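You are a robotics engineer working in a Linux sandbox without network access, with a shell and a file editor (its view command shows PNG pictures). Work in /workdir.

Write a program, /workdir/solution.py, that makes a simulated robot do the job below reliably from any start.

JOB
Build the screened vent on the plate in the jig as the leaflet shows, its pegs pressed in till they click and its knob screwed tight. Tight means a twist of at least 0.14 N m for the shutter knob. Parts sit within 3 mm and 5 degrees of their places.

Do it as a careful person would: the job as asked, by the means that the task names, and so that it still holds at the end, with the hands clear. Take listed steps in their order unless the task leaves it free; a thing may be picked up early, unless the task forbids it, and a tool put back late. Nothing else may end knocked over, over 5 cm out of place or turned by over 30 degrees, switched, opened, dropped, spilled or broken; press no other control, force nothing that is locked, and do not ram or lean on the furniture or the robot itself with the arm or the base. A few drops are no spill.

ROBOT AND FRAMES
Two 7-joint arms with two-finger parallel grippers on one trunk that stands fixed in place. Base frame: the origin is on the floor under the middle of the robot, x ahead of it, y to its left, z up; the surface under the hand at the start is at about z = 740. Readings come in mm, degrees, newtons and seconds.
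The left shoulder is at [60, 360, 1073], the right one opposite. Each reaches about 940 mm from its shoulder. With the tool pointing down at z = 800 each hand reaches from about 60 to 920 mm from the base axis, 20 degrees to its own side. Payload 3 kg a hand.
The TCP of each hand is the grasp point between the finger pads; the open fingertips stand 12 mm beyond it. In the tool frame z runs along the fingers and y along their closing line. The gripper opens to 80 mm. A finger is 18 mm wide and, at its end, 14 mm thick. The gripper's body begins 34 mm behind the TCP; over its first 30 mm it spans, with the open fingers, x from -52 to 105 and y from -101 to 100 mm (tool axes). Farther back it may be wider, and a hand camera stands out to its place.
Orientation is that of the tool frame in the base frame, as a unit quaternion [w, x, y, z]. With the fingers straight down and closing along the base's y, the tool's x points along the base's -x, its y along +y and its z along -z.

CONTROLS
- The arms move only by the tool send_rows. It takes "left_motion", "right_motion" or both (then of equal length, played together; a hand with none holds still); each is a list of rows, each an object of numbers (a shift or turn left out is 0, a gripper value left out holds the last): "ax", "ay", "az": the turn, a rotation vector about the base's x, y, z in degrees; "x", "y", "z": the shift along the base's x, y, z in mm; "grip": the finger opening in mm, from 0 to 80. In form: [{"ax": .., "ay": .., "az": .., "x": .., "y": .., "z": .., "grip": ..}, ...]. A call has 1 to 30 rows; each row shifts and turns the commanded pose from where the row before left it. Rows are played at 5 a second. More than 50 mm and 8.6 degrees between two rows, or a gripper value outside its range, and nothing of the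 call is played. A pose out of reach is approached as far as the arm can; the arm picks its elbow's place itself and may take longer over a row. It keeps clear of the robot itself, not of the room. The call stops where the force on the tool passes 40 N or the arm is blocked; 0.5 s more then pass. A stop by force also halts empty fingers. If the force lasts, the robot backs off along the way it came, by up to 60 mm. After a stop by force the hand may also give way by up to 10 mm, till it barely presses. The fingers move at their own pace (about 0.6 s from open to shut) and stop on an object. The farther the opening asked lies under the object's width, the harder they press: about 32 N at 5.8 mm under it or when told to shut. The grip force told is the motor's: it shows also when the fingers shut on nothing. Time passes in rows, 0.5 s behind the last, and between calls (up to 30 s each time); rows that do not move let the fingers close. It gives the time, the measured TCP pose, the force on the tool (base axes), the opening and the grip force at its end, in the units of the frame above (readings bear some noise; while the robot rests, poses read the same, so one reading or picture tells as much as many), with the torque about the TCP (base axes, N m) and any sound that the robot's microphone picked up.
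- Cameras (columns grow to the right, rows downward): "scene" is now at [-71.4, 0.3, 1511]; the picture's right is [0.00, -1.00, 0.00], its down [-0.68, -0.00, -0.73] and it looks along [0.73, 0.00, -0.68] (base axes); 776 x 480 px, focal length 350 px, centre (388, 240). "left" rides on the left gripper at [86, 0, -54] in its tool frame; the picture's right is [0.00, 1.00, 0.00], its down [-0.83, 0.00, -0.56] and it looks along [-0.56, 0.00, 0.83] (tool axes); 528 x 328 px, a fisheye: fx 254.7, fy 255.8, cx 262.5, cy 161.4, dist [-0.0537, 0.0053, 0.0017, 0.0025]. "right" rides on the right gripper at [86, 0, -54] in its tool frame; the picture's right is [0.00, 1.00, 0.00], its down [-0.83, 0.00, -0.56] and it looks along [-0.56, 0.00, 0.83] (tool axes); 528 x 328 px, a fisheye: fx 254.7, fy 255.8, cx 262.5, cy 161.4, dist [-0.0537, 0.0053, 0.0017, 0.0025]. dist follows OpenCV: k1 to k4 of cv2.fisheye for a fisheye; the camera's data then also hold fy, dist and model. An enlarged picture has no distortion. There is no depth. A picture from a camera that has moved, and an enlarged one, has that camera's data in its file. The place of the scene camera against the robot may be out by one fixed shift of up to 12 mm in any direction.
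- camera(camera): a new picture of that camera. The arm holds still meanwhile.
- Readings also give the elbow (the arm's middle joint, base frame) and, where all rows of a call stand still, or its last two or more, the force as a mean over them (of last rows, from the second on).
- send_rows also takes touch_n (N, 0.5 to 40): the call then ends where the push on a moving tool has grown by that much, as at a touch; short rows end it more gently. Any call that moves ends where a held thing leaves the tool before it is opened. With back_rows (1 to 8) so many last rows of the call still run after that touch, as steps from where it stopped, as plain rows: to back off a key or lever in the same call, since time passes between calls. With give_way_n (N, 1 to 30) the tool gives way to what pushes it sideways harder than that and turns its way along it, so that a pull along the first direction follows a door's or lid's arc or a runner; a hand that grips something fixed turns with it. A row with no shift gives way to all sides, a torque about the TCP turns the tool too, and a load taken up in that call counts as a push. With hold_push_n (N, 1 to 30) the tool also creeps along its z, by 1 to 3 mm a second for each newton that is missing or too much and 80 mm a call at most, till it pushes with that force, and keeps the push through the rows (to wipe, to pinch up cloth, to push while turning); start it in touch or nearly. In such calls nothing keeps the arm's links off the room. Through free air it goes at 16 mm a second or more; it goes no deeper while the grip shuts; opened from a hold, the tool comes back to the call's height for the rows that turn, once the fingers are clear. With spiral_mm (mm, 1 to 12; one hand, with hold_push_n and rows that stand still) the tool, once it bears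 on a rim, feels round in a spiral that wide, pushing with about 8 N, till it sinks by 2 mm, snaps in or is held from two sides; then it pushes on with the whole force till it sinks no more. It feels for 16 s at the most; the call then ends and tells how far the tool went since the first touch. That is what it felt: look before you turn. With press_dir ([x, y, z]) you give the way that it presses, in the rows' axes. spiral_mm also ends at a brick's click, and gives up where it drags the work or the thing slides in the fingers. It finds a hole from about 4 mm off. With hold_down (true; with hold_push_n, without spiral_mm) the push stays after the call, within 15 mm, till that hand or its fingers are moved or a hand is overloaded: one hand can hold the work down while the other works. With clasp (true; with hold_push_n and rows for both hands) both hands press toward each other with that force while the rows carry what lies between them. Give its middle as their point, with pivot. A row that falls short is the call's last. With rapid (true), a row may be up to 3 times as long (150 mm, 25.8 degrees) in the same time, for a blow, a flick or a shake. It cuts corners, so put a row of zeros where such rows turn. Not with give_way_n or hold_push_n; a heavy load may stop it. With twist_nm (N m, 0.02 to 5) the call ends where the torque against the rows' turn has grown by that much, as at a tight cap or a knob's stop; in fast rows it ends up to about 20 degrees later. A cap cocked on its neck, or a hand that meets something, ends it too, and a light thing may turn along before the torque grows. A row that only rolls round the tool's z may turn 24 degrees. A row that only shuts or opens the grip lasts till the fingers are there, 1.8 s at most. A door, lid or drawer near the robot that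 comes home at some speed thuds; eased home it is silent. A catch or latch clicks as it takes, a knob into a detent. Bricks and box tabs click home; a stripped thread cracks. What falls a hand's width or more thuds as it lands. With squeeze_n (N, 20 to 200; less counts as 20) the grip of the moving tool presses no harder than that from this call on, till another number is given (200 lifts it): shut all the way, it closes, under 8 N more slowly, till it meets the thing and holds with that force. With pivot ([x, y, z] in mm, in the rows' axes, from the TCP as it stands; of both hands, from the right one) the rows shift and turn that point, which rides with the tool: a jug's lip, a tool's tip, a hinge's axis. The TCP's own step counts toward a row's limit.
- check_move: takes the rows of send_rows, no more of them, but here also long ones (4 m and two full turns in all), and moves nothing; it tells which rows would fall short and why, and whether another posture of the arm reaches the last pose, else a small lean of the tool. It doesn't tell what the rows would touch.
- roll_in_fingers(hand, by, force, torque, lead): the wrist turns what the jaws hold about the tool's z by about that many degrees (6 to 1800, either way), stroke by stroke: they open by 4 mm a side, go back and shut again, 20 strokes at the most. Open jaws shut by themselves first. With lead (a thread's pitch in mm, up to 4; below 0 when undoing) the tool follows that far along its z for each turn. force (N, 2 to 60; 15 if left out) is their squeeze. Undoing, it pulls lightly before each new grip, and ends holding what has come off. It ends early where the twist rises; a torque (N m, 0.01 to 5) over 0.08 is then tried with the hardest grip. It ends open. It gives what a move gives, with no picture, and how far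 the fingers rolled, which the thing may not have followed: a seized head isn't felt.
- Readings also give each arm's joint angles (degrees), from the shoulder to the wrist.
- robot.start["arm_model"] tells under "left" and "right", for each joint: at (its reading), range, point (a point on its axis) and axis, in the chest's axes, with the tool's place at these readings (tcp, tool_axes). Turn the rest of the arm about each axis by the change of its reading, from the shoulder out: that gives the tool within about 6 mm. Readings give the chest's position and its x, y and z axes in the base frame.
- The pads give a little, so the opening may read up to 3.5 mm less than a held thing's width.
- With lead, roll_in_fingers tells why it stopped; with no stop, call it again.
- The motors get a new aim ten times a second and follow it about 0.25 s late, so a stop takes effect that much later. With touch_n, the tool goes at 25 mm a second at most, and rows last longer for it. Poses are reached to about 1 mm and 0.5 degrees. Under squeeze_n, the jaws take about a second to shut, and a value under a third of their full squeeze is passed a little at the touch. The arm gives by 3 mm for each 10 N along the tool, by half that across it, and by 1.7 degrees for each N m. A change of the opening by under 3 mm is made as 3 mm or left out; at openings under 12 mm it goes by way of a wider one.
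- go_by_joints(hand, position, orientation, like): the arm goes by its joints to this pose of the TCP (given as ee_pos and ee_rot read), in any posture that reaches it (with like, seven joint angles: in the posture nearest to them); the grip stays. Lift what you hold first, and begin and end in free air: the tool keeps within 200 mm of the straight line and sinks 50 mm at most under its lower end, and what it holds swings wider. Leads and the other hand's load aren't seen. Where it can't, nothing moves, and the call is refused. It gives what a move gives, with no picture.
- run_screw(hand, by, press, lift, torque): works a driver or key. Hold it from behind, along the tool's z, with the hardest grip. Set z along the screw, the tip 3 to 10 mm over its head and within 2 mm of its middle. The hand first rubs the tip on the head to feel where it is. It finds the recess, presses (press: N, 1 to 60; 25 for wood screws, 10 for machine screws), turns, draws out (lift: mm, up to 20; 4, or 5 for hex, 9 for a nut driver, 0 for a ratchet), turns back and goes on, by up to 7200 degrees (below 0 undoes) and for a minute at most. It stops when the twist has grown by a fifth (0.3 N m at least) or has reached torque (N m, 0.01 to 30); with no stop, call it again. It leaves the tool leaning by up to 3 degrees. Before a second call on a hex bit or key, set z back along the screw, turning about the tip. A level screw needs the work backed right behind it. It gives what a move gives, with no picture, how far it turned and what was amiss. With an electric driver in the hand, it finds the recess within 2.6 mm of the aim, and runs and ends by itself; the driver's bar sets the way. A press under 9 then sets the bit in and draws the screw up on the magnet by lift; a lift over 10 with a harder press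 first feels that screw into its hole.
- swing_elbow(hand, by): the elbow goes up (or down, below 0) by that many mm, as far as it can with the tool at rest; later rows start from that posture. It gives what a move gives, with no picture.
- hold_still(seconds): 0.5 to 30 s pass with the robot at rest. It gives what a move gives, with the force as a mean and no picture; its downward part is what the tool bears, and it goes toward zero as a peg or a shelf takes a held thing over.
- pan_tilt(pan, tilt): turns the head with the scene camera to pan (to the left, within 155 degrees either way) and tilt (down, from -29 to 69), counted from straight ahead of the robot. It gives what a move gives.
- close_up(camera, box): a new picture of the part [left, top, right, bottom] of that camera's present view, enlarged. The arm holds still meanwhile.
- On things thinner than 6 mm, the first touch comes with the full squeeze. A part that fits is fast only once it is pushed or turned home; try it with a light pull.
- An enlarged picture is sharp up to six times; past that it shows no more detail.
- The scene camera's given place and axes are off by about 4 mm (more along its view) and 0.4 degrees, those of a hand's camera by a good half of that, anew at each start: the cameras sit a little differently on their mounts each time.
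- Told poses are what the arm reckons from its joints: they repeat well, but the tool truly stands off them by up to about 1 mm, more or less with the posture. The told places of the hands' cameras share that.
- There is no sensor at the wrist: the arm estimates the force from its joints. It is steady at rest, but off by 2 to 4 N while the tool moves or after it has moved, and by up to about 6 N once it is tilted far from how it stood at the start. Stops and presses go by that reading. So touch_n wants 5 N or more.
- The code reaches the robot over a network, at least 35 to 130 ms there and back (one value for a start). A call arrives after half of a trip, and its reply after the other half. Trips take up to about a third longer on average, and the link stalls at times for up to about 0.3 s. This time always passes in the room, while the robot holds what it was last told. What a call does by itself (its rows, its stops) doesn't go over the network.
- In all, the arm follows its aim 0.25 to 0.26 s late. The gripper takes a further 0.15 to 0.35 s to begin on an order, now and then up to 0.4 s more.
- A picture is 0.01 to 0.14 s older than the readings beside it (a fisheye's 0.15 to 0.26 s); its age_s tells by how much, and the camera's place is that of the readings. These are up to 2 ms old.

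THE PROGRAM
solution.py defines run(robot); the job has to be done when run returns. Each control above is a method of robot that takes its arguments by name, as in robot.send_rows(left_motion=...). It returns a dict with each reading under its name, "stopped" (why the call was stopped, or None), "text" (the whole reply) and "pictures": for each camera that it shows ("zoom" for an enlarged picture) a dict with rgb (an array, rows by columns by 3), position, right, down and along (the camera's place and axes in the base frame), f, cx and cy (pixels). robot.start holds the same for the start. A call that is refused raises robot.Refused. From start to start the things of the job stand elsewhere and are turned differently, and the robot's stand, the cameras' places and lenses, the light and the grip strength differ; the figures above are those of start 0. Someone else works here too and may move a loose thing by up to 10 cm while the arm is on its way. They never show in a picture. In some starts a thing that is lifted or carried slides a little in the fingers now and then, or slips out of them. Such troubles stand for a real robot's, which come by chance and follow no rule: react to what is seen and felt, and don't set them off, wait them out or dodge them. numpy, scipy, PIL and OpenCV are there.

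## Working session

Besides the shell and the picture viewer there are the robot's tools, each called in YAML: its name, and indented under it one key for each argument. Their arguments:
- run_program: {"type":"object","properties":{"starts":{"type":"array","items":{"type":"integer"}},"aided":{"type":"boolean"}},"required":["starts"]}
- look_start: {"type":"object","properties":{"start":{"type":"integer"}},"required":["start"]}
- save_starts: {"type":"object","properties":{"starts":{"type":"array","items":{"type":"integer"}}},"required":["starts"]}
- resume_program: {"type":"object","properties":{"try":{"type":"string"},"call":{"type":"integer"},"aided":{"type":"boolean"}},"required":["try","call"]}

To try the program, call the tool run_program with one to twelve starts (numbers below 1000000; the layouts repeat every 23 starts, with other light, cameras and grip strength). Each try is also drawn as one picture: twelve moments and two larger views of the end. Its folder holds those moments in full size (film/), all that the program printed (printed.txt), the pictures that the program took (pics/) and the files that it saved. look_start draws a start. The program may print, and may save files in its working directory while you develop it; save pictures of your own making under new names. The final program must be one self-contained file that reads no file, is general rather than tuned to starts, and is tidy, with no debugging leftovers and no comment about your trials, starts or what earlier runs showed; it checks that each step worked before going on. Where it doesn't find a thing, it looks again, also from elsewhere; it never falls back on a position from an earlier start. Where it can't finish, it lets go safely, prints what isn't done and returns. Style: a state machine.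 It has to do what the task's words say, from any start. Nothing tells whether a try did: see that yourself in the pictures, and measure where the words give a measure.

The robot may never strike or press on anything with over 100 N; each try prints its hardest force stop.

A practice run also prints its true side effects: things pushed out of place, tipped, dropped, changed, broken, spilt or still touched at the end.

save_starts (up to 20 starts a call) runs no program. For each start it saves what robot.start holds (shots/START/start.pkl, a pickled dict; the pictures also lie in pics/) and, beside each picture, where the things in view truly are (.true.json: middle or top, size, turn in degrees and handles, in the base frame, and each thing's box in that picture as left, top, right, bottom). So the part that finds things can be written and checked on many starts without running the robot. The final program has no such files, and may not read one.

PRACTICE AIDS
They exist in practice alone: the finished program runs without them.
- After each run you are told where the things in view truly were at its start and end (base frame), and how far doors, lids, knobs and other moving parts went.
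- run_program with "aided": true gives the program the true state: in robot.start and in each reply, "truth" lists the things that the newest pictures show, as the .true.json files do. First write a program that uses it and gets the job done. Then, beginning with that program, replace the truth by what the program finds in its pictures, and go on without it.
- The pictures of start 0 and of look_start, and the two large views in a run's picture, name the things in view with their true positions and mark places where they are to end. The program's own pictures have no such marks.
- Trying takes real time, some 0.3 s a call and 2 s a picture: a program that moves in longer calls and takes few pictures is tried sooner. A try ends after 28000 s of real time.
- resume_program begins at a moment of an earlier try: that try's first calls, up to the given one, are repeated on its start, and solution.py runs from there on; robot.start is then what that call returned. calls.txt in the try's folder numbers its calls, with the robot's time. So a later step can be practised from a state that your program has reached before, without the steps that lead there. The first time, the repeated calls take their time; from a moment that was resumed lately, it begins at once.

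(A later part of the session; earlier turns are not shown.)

View /tmp/h1.png

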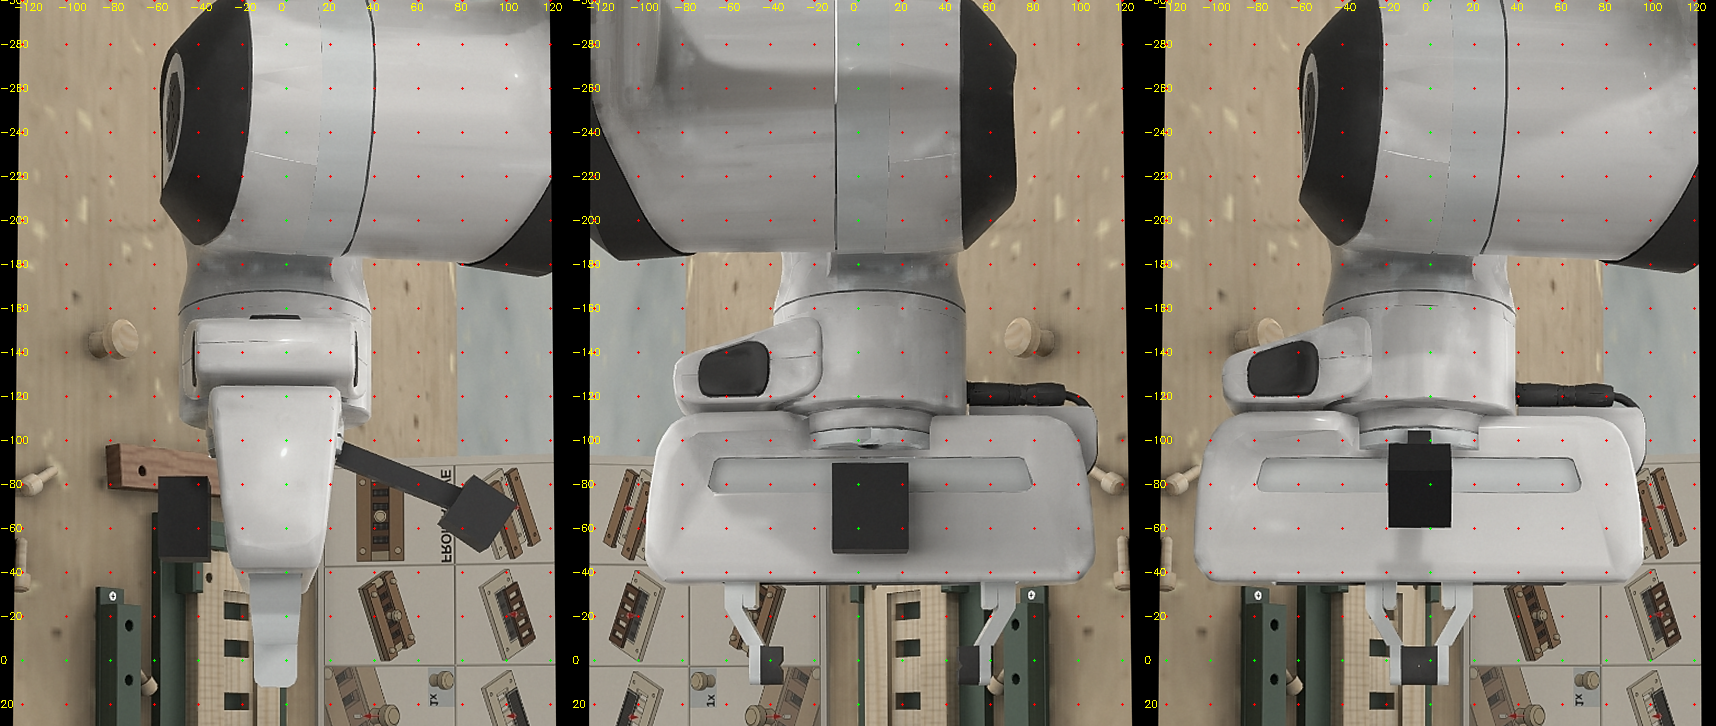

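View /tmp/h2.png

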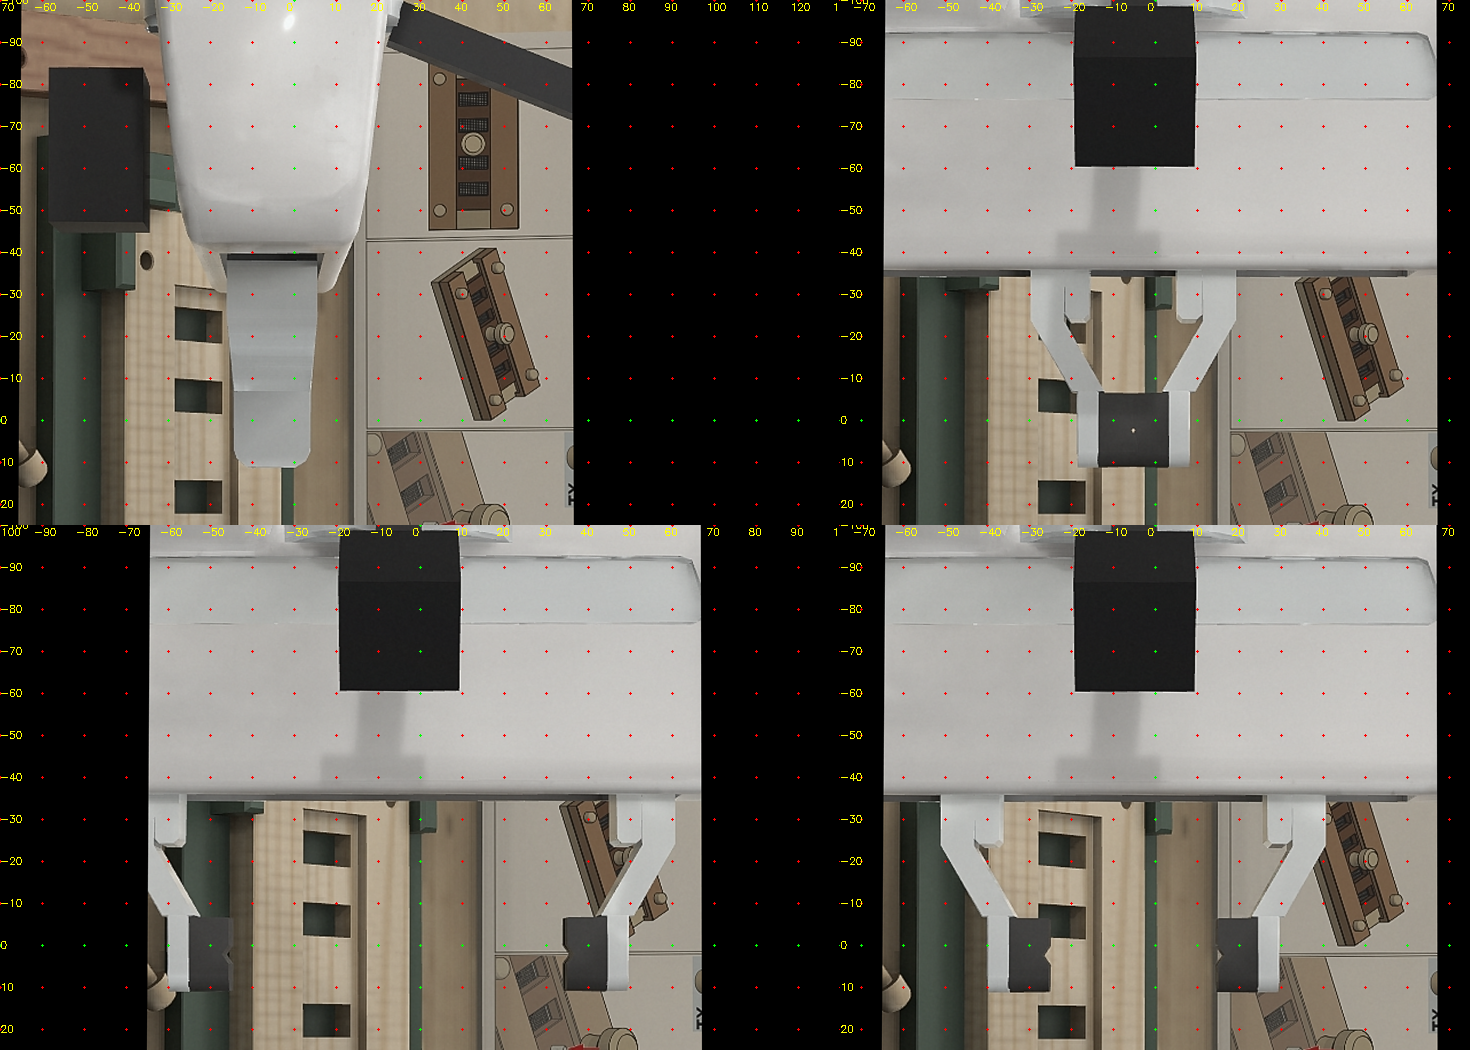

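```bash
cd /workdir
cat > dev/lib.py <<'EOF'
import numpy as np, pickle, cv2
from scipy.spatial.transform import Rotation as Rot
DOWN=np.diag([-1.,1.,-1.])
SH={'left':np.array([60,360,1073.]),'right':np.array([60,-360,1073.])}
def rv(v): return Rot.from_rotvec(np.asarray(v,float),degrees=True).as_matrix()
def rz(a): return rv([0,0,a])
def vec(R): return Rot.from_matrix(R).as_rotvec(degrees=True)
def mat(q): return Rot.from_quat([*q[1:],q[0]]).as_matrix()
def quat(R):
    q=Rot.from_matrix(R).as_quat(); return [float(q[3]),float(q[0]),float(q[1]),float(q[2])]
def ori(psi,lean=0,az=0):
    """tool turned by psi about the vertical, then its tip leaned toward azimuth az"""
    a=np.radians(az); return rv(lean*np.array([np.sin(a),-np.cos(a),0]))@rz(psi)@DOWN
def split(R):
    a=R[:,2]; ax=np.cross([0,0,-1.],a); s=np.linalg.norm(ax)
    sw=ax/s*np.degrees(np.arctan2(s,-a[2])) if s>1e-9 else np.zeros(3)
    T=rv(-sw)@R@DOWN
    return sw,np.degrees(np.arctan2(T[1,0],T[0,0]))
def reach(h,p,R):
    s=R.T@(SH[h]-(p-207*R[:,2]))
    D=np.hypot(np.hypot(s[0],s[1])-88,s[2])
    q=np.degrees(np.arctan2(s[1],s[0]))*(-1 if h=='right' else 1)
    return D,(q+225)%360-225
class Bot:
    def __init__(s,robot):
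        s.r=robot; s.last=robot.start; s.cmd={h:s.pose(h) for h in SH}
    def pose(s,h): return np.array(s.last[h+'_ee_pos']),mat(s.last[h+'_ee_rot'])
    def call(s,name,**k):
        s.last=getattr(s.r,name)(**k); return s.last
    def psi(s,h,p,R):
        sw,ps=split(R); d=p-SH[h]; az=np.degrees(np.arctan2(d[1],d[0])); mid=az+(45 if h=='right' else -45)
        return sw,(ps-mid+180)%360-180+mid
    def rows(s,h,p,R,step=40,turn=8,grip=None):
        p0,R0=s.cmd[h]; p=np.array(p,float)
        s0,a0=s.psi(h,p0,R0); s1,a1=s.psi(h,p,R)
        n=int(max(1,np.ceil(np.linalg.norm(p-p0)/step),np.ceil((np.linalg.norm(s1-s0)+abs(a1-a0))/turn)))
        rows=[];Rp=R0
        for i in range(1,n+1):
            t=i/n; Ri=rv(s0+(s1-s0)*t)@rz(a0+(a1-a0)*t)@DOWN; w=vec(Ri@Rp.T); Rp=Ri; d=(p-p0)/n
            rows.append(dict(x=d[0],y=d[1],z=d[2],ax=w[0],ay=w[1],az=w[2]))
        if grip is not None: rows[0]['grip']=grip
        return [{k:float(v) for k,v in r.items()} for r in rows]
    def move(s,h,p,R=None,step=40,turn=8,grip=None,rest=0,**k):
        s.cmd[h]=s.pose(h)
        if R is None: R=s.cmd[h][1]
        rows=s.rows(h,p,R,step,turn,grip)+[{}]*rest
        for i in range(0,len(rows),30):
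            r=s.call('send_rows',**{h+'_motion':rows[i:i+30]},**k)
            if r['stopped']: break
        pm,Rm=s.pose(h)
        print(h,'to',np.round(p,1),'err',np.round(pm-p,1),np.round(vec(Rm@R.T),1),'D,q7',np.round(reach(h,np.array(p,float),R)),'q',r[h+'_joint angles'],'F',r[h+'_contact_force'],r['stopped'] or '')
        return r
    def grip(s,h,g,**k):
        r=s.call('send_rows',**{h+'_motion':[{'grip':g}]},**k); print(h,'grip',g,r[h+'_finger_gap'],r[h+'_finger_force'],r['stopped'] or ''); return r
    def look(s,h,P,half):
        """enlarged picture centred on world point P, half-width in picture px"""
        p,R=s.pose(h); C=p+R@[86,0,-54]; d=R.T@(np.array(P)-C)
        x,y,z=d[1],d@[-.8271,0,-.562],d@[-.562,0,.8271]
        th=np.arctan2(np.hypot(x,y),z); k=th*(1-.0537*th**2+.0053*th**4)/max(np.hypot(x,y),1e-9)*255
        u,v=262.5+k*x,161.4+k*y; hh=half*328/528
        r=s.r.close_up(camera=h,box=[int(max(0,u-half)),int(max(0,v-hh)),int(min(528,u+half)),int(min(328,v+hh))])
        z=dict(r['pictures']['zoom']); z['tool']=(p,R); return z
def cam_pose(C,R):
    return np.array(C,float)-R@[86,0,-54]
def save(name,p): cv2.imwrite(name+'.png',p['rgb'][...,::-1])
EOF
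cat > solution.py <<'EOF'
import sys; sys.path.insert(0,'/workdir/dev')
from lib import *
def run(robot):
    b=Bot(robot); out={}
    def shot(n,h,P,half):
        out[n]=b.look(h,P,half); print(n,{k:v for k,v in out[n].items() if k not in('rgb','tool')})
    b.move('right',[600,-250,1000],ori(0))
    R=ori(180+20,34,20)
    b.move('right',cam_pose([810,-30,980],R),R)
    out['full']=robot.camera(camera='right')['pictures']['right']
    shot('top','right',[810,-30,768],190)
    for i,P in enumerate([[770,-115,768],[770,55,768],[850,-115,768],[850,55,768],[675,-10,760]]): shot('c%d'%i,'right',P,70 if i<4 else 130)
    R=ori(180+10,34,10)
    b.move('right',cam_pose([778,-210,950],R),R)
    shot('guide','right',[778,-210,758],200)
    b.move('right',cam_pose([600,-150,900],R),R)
    shot('peg','right',[591,-180,748],60)
    shot('peg2','right',[572,-110,748],60)
    R=ori(0,20,0)
    b.move('right',[560,-150,900],R)
    b.move('right',[580,-210,790],R)
    shot('gend','right',[670,-203,749],50)
    b.move('right',[580,-303,790],R)
    shot('knob','right',[657,-303,758],50)
    b.move('right',[600,-100,820],R)
    shot('jigside','right',[740,-120,760],70)
    shot('rackside','right',[675,-90,750],70)
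    b.move('right',[600,-300,1000],ori(0))
    R=ori(180-10,34,-10)
    b.move('left',cam_pose([790,250,980],R),R)
    shot('stand','left',[790,250,750],190)
    shot('shutter','left',[726,310,760],120)
    pickle.dump(out,open('geo.pkl','wb'))
    for n in out: save(n,out[n])
EOF
```

```text
(no output)
```

run_program:
  starts: [0]
  aided: true

```text
start 0: the program ran to its end; ended at 30 s after 26 calls; force stops 0; side effects: none; picture: runs/004_start0/film.png
truly, at the start (base frame, mm): insect screen middle [810.0, 188.0, 756.0], turned 0.0 degrees; slotted shutter middle [726.0, 310.0, 759.0], turned 122.0 degrees; rebated guide middle [778.0, -210.0, 749.0], turned -4.0 degrees; rebated guide middle [844.0, -379.0, 749.0], turned 128.0 degrees; headed peg middle [572.0, -110.0, 747.0], turned -136.0 degrees; headed peg middle [591.0, -180.0, 747.0], turned -86.0 degrees; headed peg middle [593.0, 170.0, 747.0], turned -179.0 degrees; headed peg middle [700.0, -29.0, 747.0], turned -73.0 degrees; shutter knob middle [657.0, -303.0, 758.0], turned -9.0 degrees; vent plate middle [810.0, -30.0, 760.0], turned -90.0 degrees
truly, at the end (base frame, mm): insect screen middle [810.0, 188.0, 756.0], turned 0.0 degrees; slotted shutter middle [726.0, 310.0, 759.0], turned 122.0 degrees; rebated guide middle [778.0, -210.0, 749.0], turned -4.0 degrees; rebated guide middle [844.0, -379.0, 749.0], turned 128.0 degrees; headed peg middle [572.0, -110.0, 747.0], turned -136.0 degrees; headed peg middle [591.0, -180.0, 747.0], turned -86.0 degrees; headed peg middle [593.0, 170.0, 747.0], turned -179.0 degrees; headed peg middle [700.0, -29.0, 747.0], turned -73.0 degrees; shutter knob middle [657.0, -303.0, 758.0], turned -9.0 degrees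; vent plate middle [810.0, -30.0, 760.0], turned -90.0 degrees; leaflet middle [1054.0, -42.0, 873.0], turned -90.0 degrees
 array([ 0.173 , -0.9849,  0.0018]), 'down': array([-0.9849, -0.173 ,  0.0081]), 'along': array([-0.0076, -0.0032, -1.    ]), 'f': 953.4, 'cx': 574.8, 'cy': 126.8, 'age_s': 0.226}
right to [ 560 -150  900] err [-1.  -0.1  0.7] [ 0.5 -0.  -0. ] D,q7 [394.  27.] q [82.7, 19.9, -54.0, 140.0, 28.6, 11.8, 5.7] F [-0.2, 0.5, -0.2] 
right to [ 580 -210  790] err [-0.3  1.2 -0.4] [-0.1 -0.2  0.3] D,q7 [407.  21.] q [38.3, 31.0, -12.7, 134.8, 44.9, -4.2, -17.2] F [-1.4, 1.7, 0.3] 
gend {'position': array([ 480.1, -209.4,  811.6]), 'right': array([-0.004,  1.   , -0.003]), 'down': array([0.5832, 0.0047, 0.8123]), 'along': array([ 0.8123,  0.0016, -0.5833]), 'f': 1228.0, 'cx': 228.3, 'cy': -136.1, 'age_s': 0.218}
right to [ 580 -303  790] err [ 0.7 -0.8  0.3] [-0.3  0.3  0.3] D,q7 [388.   8.] q [14.2, 27.9, 0.2, 138.9, 40.6, -7.8, -27.2] F [-1.3, 0.3, 0.5] 
knob {'position': array([ 481.3, -303.8,  813.2]), 'right': array([-0.0029,  1.    , -0.0061]), 'down': array([0.5887, 0.0067, 0.8083]), 'along': array([ 0.8083, -0.0012, -0.5888]), 'f': 1217.4, 'cx': 260.9, 'cy': -165.0, 'age_s': 0.219}
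right to [ 600 -100  820] err [ 0.3 -0.8  0.3] [-0.   0.1 -0.5] D,q7 [460.  32.] q [65.5, 36.3, -33.6, 125.1, 39.1, 10.1, 2.7] F [-1.1, -0.6, 0.0] 
jigside {'position': array([500.7, -99.1, 842.9]), 'right': array([ 0.0093,  1.    , -0.0015]), 'down': array([ 0.5869, -0.0043,  0.8096]), 'along': array([ 0.8096, -0.0083, -0.587 ]), 'f': 842.5, 'cx': 338.1, 'cy': -14.2, 'age_s': 0.223}
rackside {'position': array([500.1, -98.4, 843. ]), 'right': array([ 7.5e-03,  1.0e+00, -6.0e-04]), 'down': array([ 0.5872, -0.0039,  0.8095]), 'along': array([ 0.8095, -0.0063, -0.5872]), 'f': 892.8, 'cx': 205.7, 'cy': 130.0, 'age_s': 0.226}
right to [ 600 -300 1000] err [-0.5  0.8  0. ] [ 0.5 -0.2 -0.1] D,q7 [475.   6.] q [67.7, 8.0, -62.5, 124.9, 9.6, 51.5, -0.4] F [-0.6, 0.5, -1.0] 
left to [749.5 257.1 887.1] err [1.5 1.6 1.3] [-0.1  0.1 -0.1] D,q7 [ 512. -182.] q [-4.1, 33.4, 8.2, 113.7, -36.1, -0.7, -152.5] F [-1.6, 1.7, -1.0] 
stand {'position': array([790.3, 251.7, 981.9]), 'right': array([-0.1763, -0.9843,  0.0026]), 'down': array([-0.9843,  0.1763,  0.0031]), 'along': array([-0.0035, -0.0021, -1.    ]), 'f': 239.8, 'cx': 262.6, 'cy': 264.6, 'age_s': 0.196}
shutter {'position': array([790.2, 251.4, 982. ]), 'right': array([-0.1765, -0.9843,  0.003 ]), 'down': array([-0.9843,  0.1765,  0.0029]), 'along': array([-0.0033, -0.0025, -1.    ]), 'f': 390.2, 'cx': 400.3, 'cy': 79.8, 'age_s': 0.199}
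```

```bash
cd /workdir; cut -c1-330 runs/004*/printed.txt | grep -v '^c[0-9]' | head -24
```

```text
right to [ 600 -250 1000] err [-0.6  0.4 -0.7] [-0.1  0.1  0. ] D,q7 [482.  12.] q [7.4, 5.2, 4.3, 123.2, -0.6, 51.7, 12.0] F [0.1, 0.2, 0.5] 
right to [771.4 -44.1 887.1] err [-0.1  1.1  2.1] [-0.2 -0.  -0.2] D,q7 [ 593. -174.] q [5.5, 45.8, 18.7, 91.9, -49.5, 13.9, -139.8] F [-0.7, 1.8, 0.4] 
top {'position': array([808.6, -28.3, 982. ]), 'right': array([ 0.3408, -0.9401,  0.0056]), 'down': array([-0.9401, -0.3408,  0.0039]), 'along': array([-0.0017, -0.0065, -1.    ]), 'f': 239.2, 'cx': 262.7, 'cy': 266.3, 'age_s': 0.235}
right to [ 737.5 -217.1  857.1] err [-0.6  0.5 -0.1] [0.3 0.1 0. ] D,q7 [ 512. -177.] q [1.5, 37.0, 3.9, 110.1, -58.7, -1.6, -127.0] F [-0.9, -2.0, 0.5] 
guide {'position': array([ 776.8, -210.6,  950.1]), 'right': array([ 0.1714, -0.9852, -0.0037]), 'down': array([-0.9852, -0.1715,  0.0058]), 'along': array([-0.0064,  0.0026, -1.    ]), 'f': 214.3, 'cx': 260.1, 'cy': 267.1, 'age_s': 0.246}
right to [ 559.5 -157.1  807.1] err [-0.  -0.3  0.2] [0.  0.2 0.1] D,q7 [ 380. -159.] q [67.0, 42.4, -49.9, 140.4, -36.6, -30.2, -117.1] F [-1.2, 0.5, -0.2] 
peg {'position': array([ 599.3, -150. ,  900.7]), 'right': array([ 0.1732, -0.9849,  0.0016]), 'down': array([-0.9849, -0.1732,  0.008 ]), 'along': array([-0.0076, -0.003 , -1.    ]), 'f': 1029.1, 'cx': 60.0, 'cy': 167.8, 'age_s': 0.222}
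peg2 {'position': array([ 599.4, -150.2,  900.7]), 'right': array([ 0.173 , -0.9849,  0.0018]), 'down': array([-0.9849, -0.173 ,  0.0081]), 'along': array([-0.0076, -0.0032, -1.    ]), 'f': 953.4, 'cx': 574.8, 'cy': 126.8, 'age_s': 0.226}
right to [ 560 -150  900] err [-1.  -0.1  0.7] [ 0.5 -0.  -0. ] D,q7 [394.  27.] q [82.7, 19.9, -54.0, 140.0, 28.6, 11.8, 5.7] F [-0.2, 0.5, -0.2] 
right to [ 580 -210  790] err [-0.3  1.2 -0.4] [-0.1 -0.2  0.3] D,q7 [407.  21.] q [38.3, 31.0, -12.7, 134.8, 44.9, -4.2, -17.2] F [-1.4, 1.7, 0.3] 
gend {'position': array([ 480.1, -209.4,  811.6]), 'right': array([-0.004,  1.   , -0.003]), 'down': array([0.5832, 0.0047, 0.8123]), 'along': array([ 0.8123,  0.0016, -0.5833]), 'f': 1228.0, 'cx': 228.3, 'cy': -136.1, 'age_s': 0.218}
right to [ 580 -303  790] err [ 0.7 -0.8  0.3] [-0.3  0.3  0.3] D,q7 [388.   8.] q [14.2, 27.9, 0.2, 138.9, 40.6, -7.8, -27.2] F [-1.3, 0.3, 0.5] 
knob {'position': array([ 481.3, -303.8,  813.2]), 'right': array([-0.0029,  1.    , -0.0061]), 'down': array([0.5887, 0.0067, 0.8083]), 'along': array([ 0.8083, -0.0012, -0.5888]), 'f': 1217.4, 'cx': 260.9, 'cy': -165.0, 'age_s': 0.219}
right to [ 600 -100  820] err [ 0.3 -0.8  0.3] [-0.   0.1 -0.5] D,q7 [460.  32.] q [65.5, 36.3, -33.6, 125.1, 39.1, 10.1, 2.7] F [-1.1, -0.6, 0.0] 
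jigside {'position': array([500.7, -99.1, 842.9]), 'right': array([ 0.0093,  1.    , -0.0015]), 'down': array([ 0.5869, -0.0043,  0.8096]), 'along': array([ 0.8096, -0.0083, -0.587 ]), 'f': 842.5, 'cx': 338.1, 'cy': -14.2, 'age_s': 0.223}
rackside {'position': array([500.1, -98.4, 843. ]), 'right': array([ 7.5e-03,  1.0e+00, -6.0e-04]), 'down': array([ 0.5872, -0.0039,  0.8095]), 'along': array([ 0.8095, -0.0063, -0.5872]), 'f': 892.8, 'cx': 205.7, 'cy': 130.0, 'age_s': 0.226}
right to [ 600 -300 1000] err [-0.5  0.8  0. ] [ 0.5 -0.2 -0.1] D,q7 [475.   6.] q [67.7, 8.0, -62.5, 124.9, 9.6, 51.5, -0.4] F [-0.6, 0.5, -1.0] 
left to [749.5 257.1 887.1] err [1.5 1.6 1.3] [-0.1  0.1 -0.1] D,q7 [ 512. -182.] q [-4.1, 33.4, 8.2, 113.7, -36.1, -0.7, -152.5] F [-1.6, 1.7, -1.0] 
stand {'position': array([790.3, 251.7, 981.9]), 'right': array([-0.1763, -0.9843,  0.0026]), 'down': array([-0.9843,  0.1763,  0.0031]), 'along': array([-0.0035, -0.0021, -1.    ]), 'f': 239.8, 'cx': 262.6, 'cy': 264.6, 'age_s': 0.196}
shutter {'position': array([790.2, 251.4, 982. ]), 'right': array([-0.1765, -0.9843,  0.003 ]), 'down': array([-0.9843,  0.1765,  0.0029]), 'along': array([-0.0033, -0.0025, -1.    ]), 'f': 390.2, 'cx': 400.3, 'cy': 79.8, 'age_s': 0.199}
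```

```bash
cd /workdir/runs/004_start0; cat > /workdir/dev/mont.py <<'EOF'
import sys,cv2,numpy as np
out,cols=sys.argv[1],int(sys.argv[2]); ims=[cv2.imread(f) for f in sys.argv[3:]]
H=max(i.shape[0] for i in ims); W=max(i.shape[1] for i in ims)
M=np.zeros((H*((len(ims)+cols-1)//cols),W*cols,3),'u1')
for k,(i,f) in enumerate(zip(ims,sys.argv[3:])):
    y,x=k//cols*H,k%cols*W; M[y:y+i.shape[0],x:x+i.shape[1]]=i; cv2.putText(M,f[-26:-4],(x+4,y+14),0,0.45,(0,255,255),1)
cv2.imwrite(out,M)
EOF
python3 /workdir/dev/mont.py /tmp/a.png 3 full.png top.png c0.png c1.png c2.png c3.png c4.png guide.png peg.png peg2.png gend.png knob.png jigside.png rackside.png shutter.png
```

```text
(no output)
```

View /tmp/a.png

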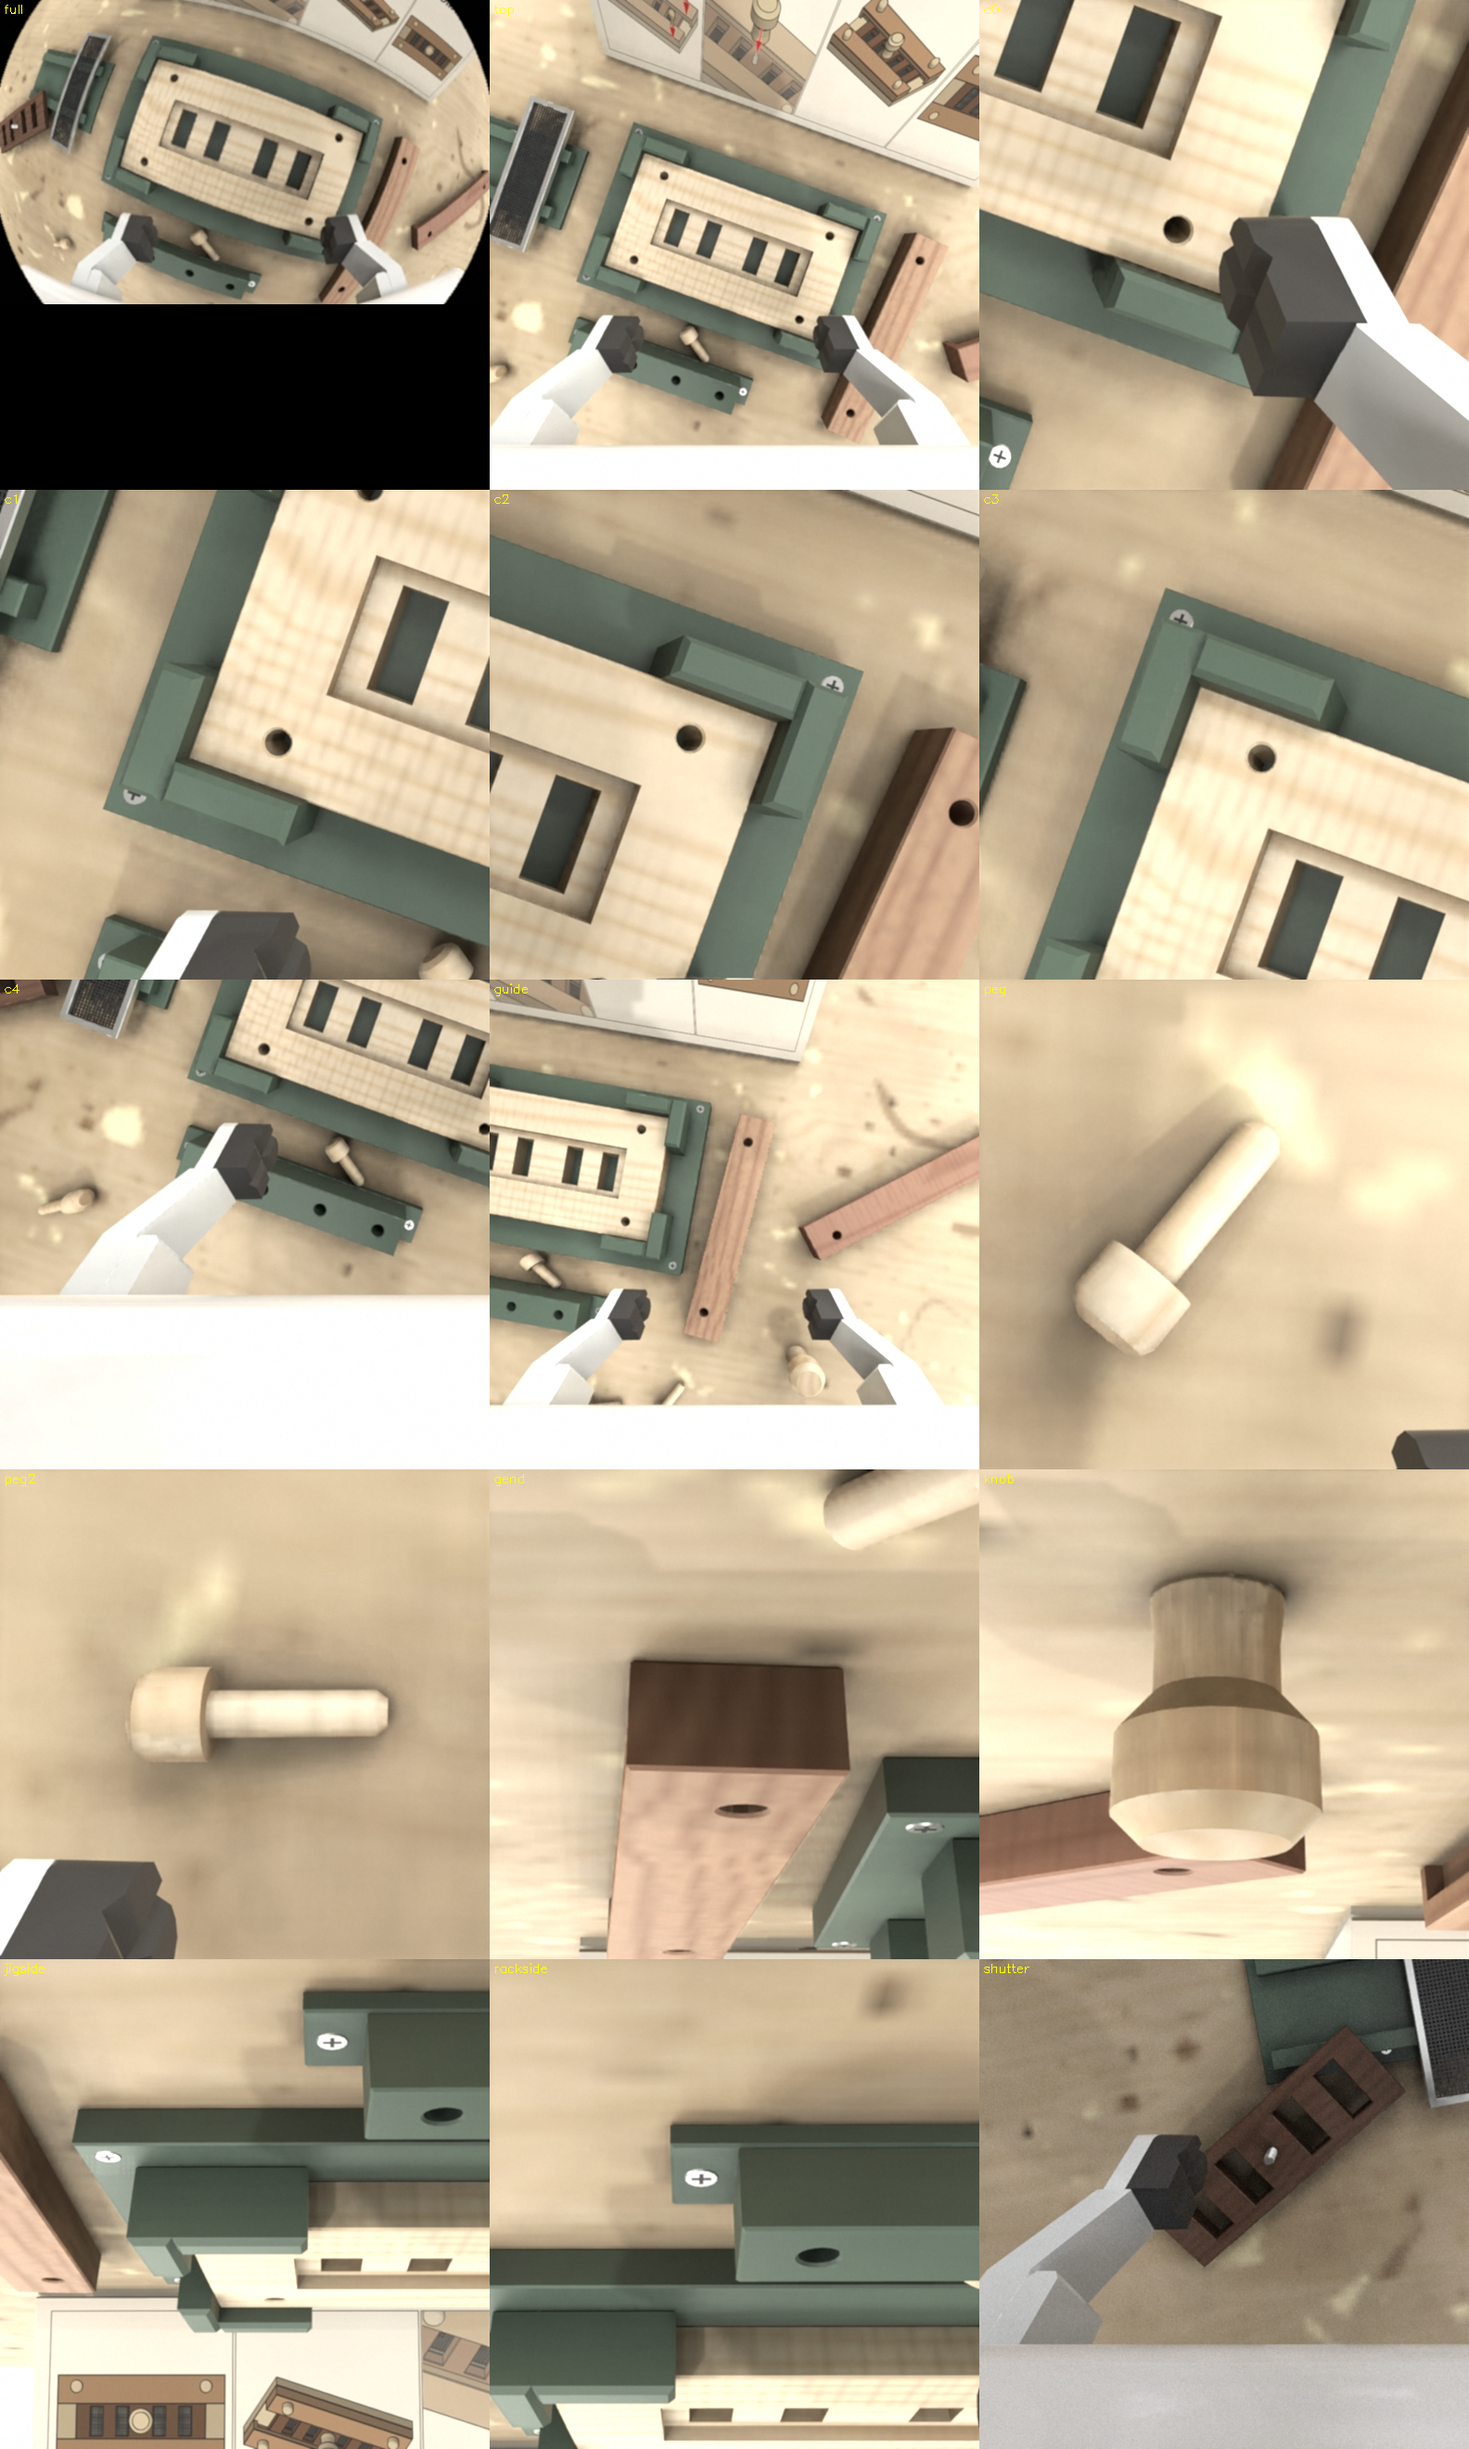

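```bash
cd /workdir; cat > dev/viz.py <<'EOF'
import numpy as np, cv2
def proj(p,P):
    d=np.asarray(P,float)-p['position']; x,y,z=d@p['right'],d@p['down'],d@p['along']
    if 'dist' in p:
        r=np.maximum(np.hypot(x,y),1e-9); t=np.arctan2(r,z); k=p['dist']; td=t*(1+k[0]*t**2+k[1]*t**4+k[2]*t**6+k[3]*t**8)
        return np.stack([p['cx']+p['f']*td*x/r,p['cy']+p['fy']*td*y/r],-1)
    z=np.maximum(z,1e-6)
    return np.stack([p['cx']+p['f']*x/z,p['cy']+p['f']*y/z],-1)
def plane(p,o,eu,ev,ur,vr,s,grid=10):
    U,V=np.meshgrid(np.arange(ur[0],ur[1],1/s),np.arange(vr[0],vr[1],1/s))
    uv=proj(p,np.array(o,float)+U[...,None]*np.array(eu)+V[...,None]*np.array(ev)).astype('f4')
    im=cv2.remap(p['rgb'],uv[...,0]-.5,uv[...,1]-.5,cv2.INTER_CUBIC)
    return im
def grid(im,ur,vr,s,g=10):
    im=im.copy()
    for a in range(-1000,1000,g):
        x=int(round((a-ur[0])*s)); y=int(round((a-vr[0])*s))
        if 0<=x<im.shape[1]:
            cv2.putText(im,str(a),(x-8,10),0,0.33,(255,0,0),1)
            for c in range(-1000,1000,g): cv2.circle(im,(x,int(round((c-vr[0])*s))),1,(255,0,0) if a and c else (0,0,255),-1)
        cv2.putText(im,str(a),(0,y+3),0,0.33,(255,0,0),1)
    return im
def W(n,im): cv2.imwrite(n,im[...,::-1])
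EOF
cat > /tmp/g.py <<'EOF'
import sys,pickle; sys.path.insert(0,'/workdir/dev')
from viz import *
o=pickle.load(open('runs/004_start0/geo.pkl','rb'))
s=5; ur=(-150,150); vr=(-100,100)
M=None
for k in ['top','c0','c1','c2','c3']:
    im=plane(o[k],[810,-30,768],[0,-1,0],[-1,0,0],ur,vr,s)
    if M is None: M=im
    else:
        m=cv2.erode((im.sum(2)>0).astype('u1'),np.ones((9,9)))>0; M[m]=im[m]
W('/tmp/a.png',grid(M,ur,vr,s))
EOF
python3 /tmp/g.py
```

```text
(no output)
```

View /tmp/a.png

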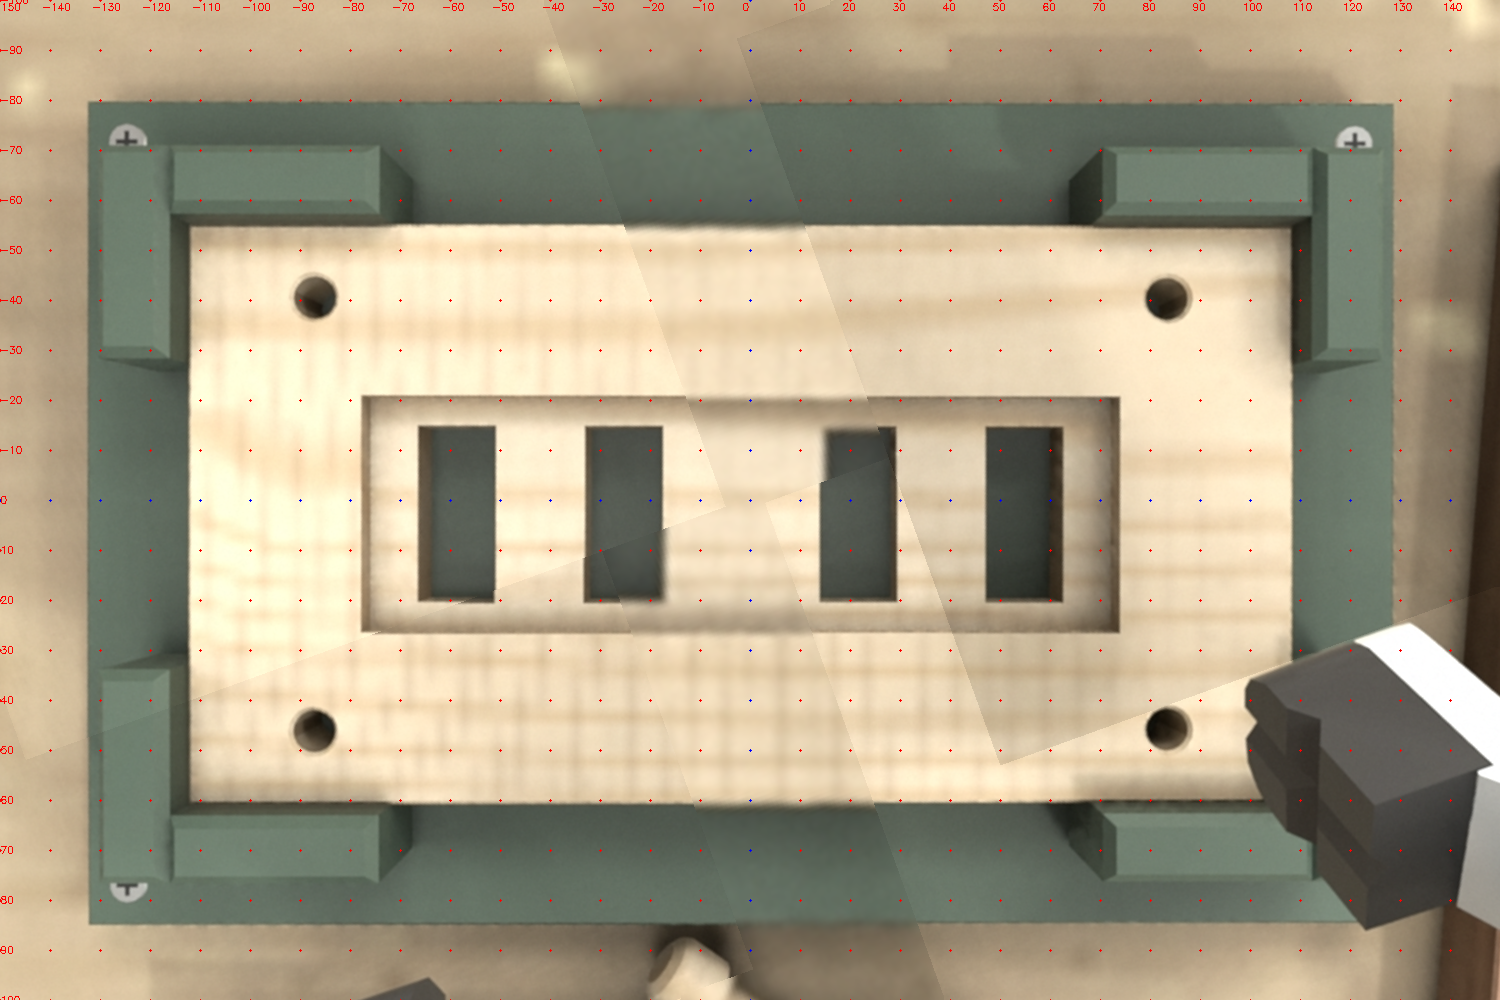

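```bash
cd /workdir
cat > solution.py <<'EOF'
import sys; sys.path.insert(0,'/workdir/dev')
from lib import *
def run(robot):
    b=Bot(robot); out={}
    h='right'
    # fine positioning near full reach
    R=ori(90,20,90); p=np.array([810,-55,830.])
    b.move(h,[650,-200,900],ori(90)); b.move(h,p,R)
    for k in range(6):
        pm,Rm=b.pose(h); d=p-pm; w=vec(R@Rm.T)
        r=b.call('send_rows',right_motion=[dict(zip(['x','y','z','ax','ay','az'],map(float,[*d,*w])))])
        pm,Rm=b.pose(h); print('corr',np.round(pm-p,2),np.round(vec(Rm@R.T),2),r['right_contact_force'],r['clock'])
    for d in [(0.3,0,0)]*3+[(-0.3,0,0)]*3+[(0,0.3,0)]*3+[(0,0,0)]*3+[(0,0,-.5)]*3:
        r=b.call('send_rows',right_motion=[dict(zip(['x','y','z'],map(float,d)))])
        pm,Rm=b.pose(h); print(d,np.round(pm-p,2),np.round(vec(Rm@R.T),2),r['right_contact_force'])
    for x in (815,820,825,830):
        r=b.move(h,[x,-55,830],R)
    print(r['text'][:300])
    b.move(h,[778,-210,830],ori(-4),grip=60)
    b.move(h,[778,-210,757],ori(-4),step=15)
    b.grip(h,0)
    b.move(h,[778,-210,850]); b.move(h,[520,-60,950],ori(0))
    R=ori(0,0,0)
    b.move(h,[520,-60,950],ori(0,65,90))
    b.move('left',[500,330,1000],ori(-90))
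    R=ori(-90,45,-90)
    b.move('left',cam_pose([520,200,900],R),R)
    out['under']=b.look('left',[520,-60,950],125)
    out['under2']=b.look('left',[600,-60,950],45)
    out['under3']=b.look('left',[440,-60,950],45)
    b.move('left',[500,330,1000],ori(-90))
    b.move(h,[778,-210,850],ori(-4)); b.move(h,[778,-210,757.5],step=15); b.grip(h,60); b.move(h,[778,-210,850])
    b.move(h,[657,-303,830],ori(0));b.move(h,[657,-303,772],step=15); b.grip(h,0); b.move(h,[657,-303,850])
    out['knobhand']=b.look(h,b.pose(h)[0]-[0,0,12],80)
    b.move(h,[520,-60,950],ori(0,65,90))
    b.move('left',cam_pose([520,130,900],R),R)
    out['knob']=b.look('left',[520,-40,940],45)
    pickle.dump(out,open('geo.pkl','wb'))
    for n in out: save(n,out[n])
EOF
```

```text
(no output)
```

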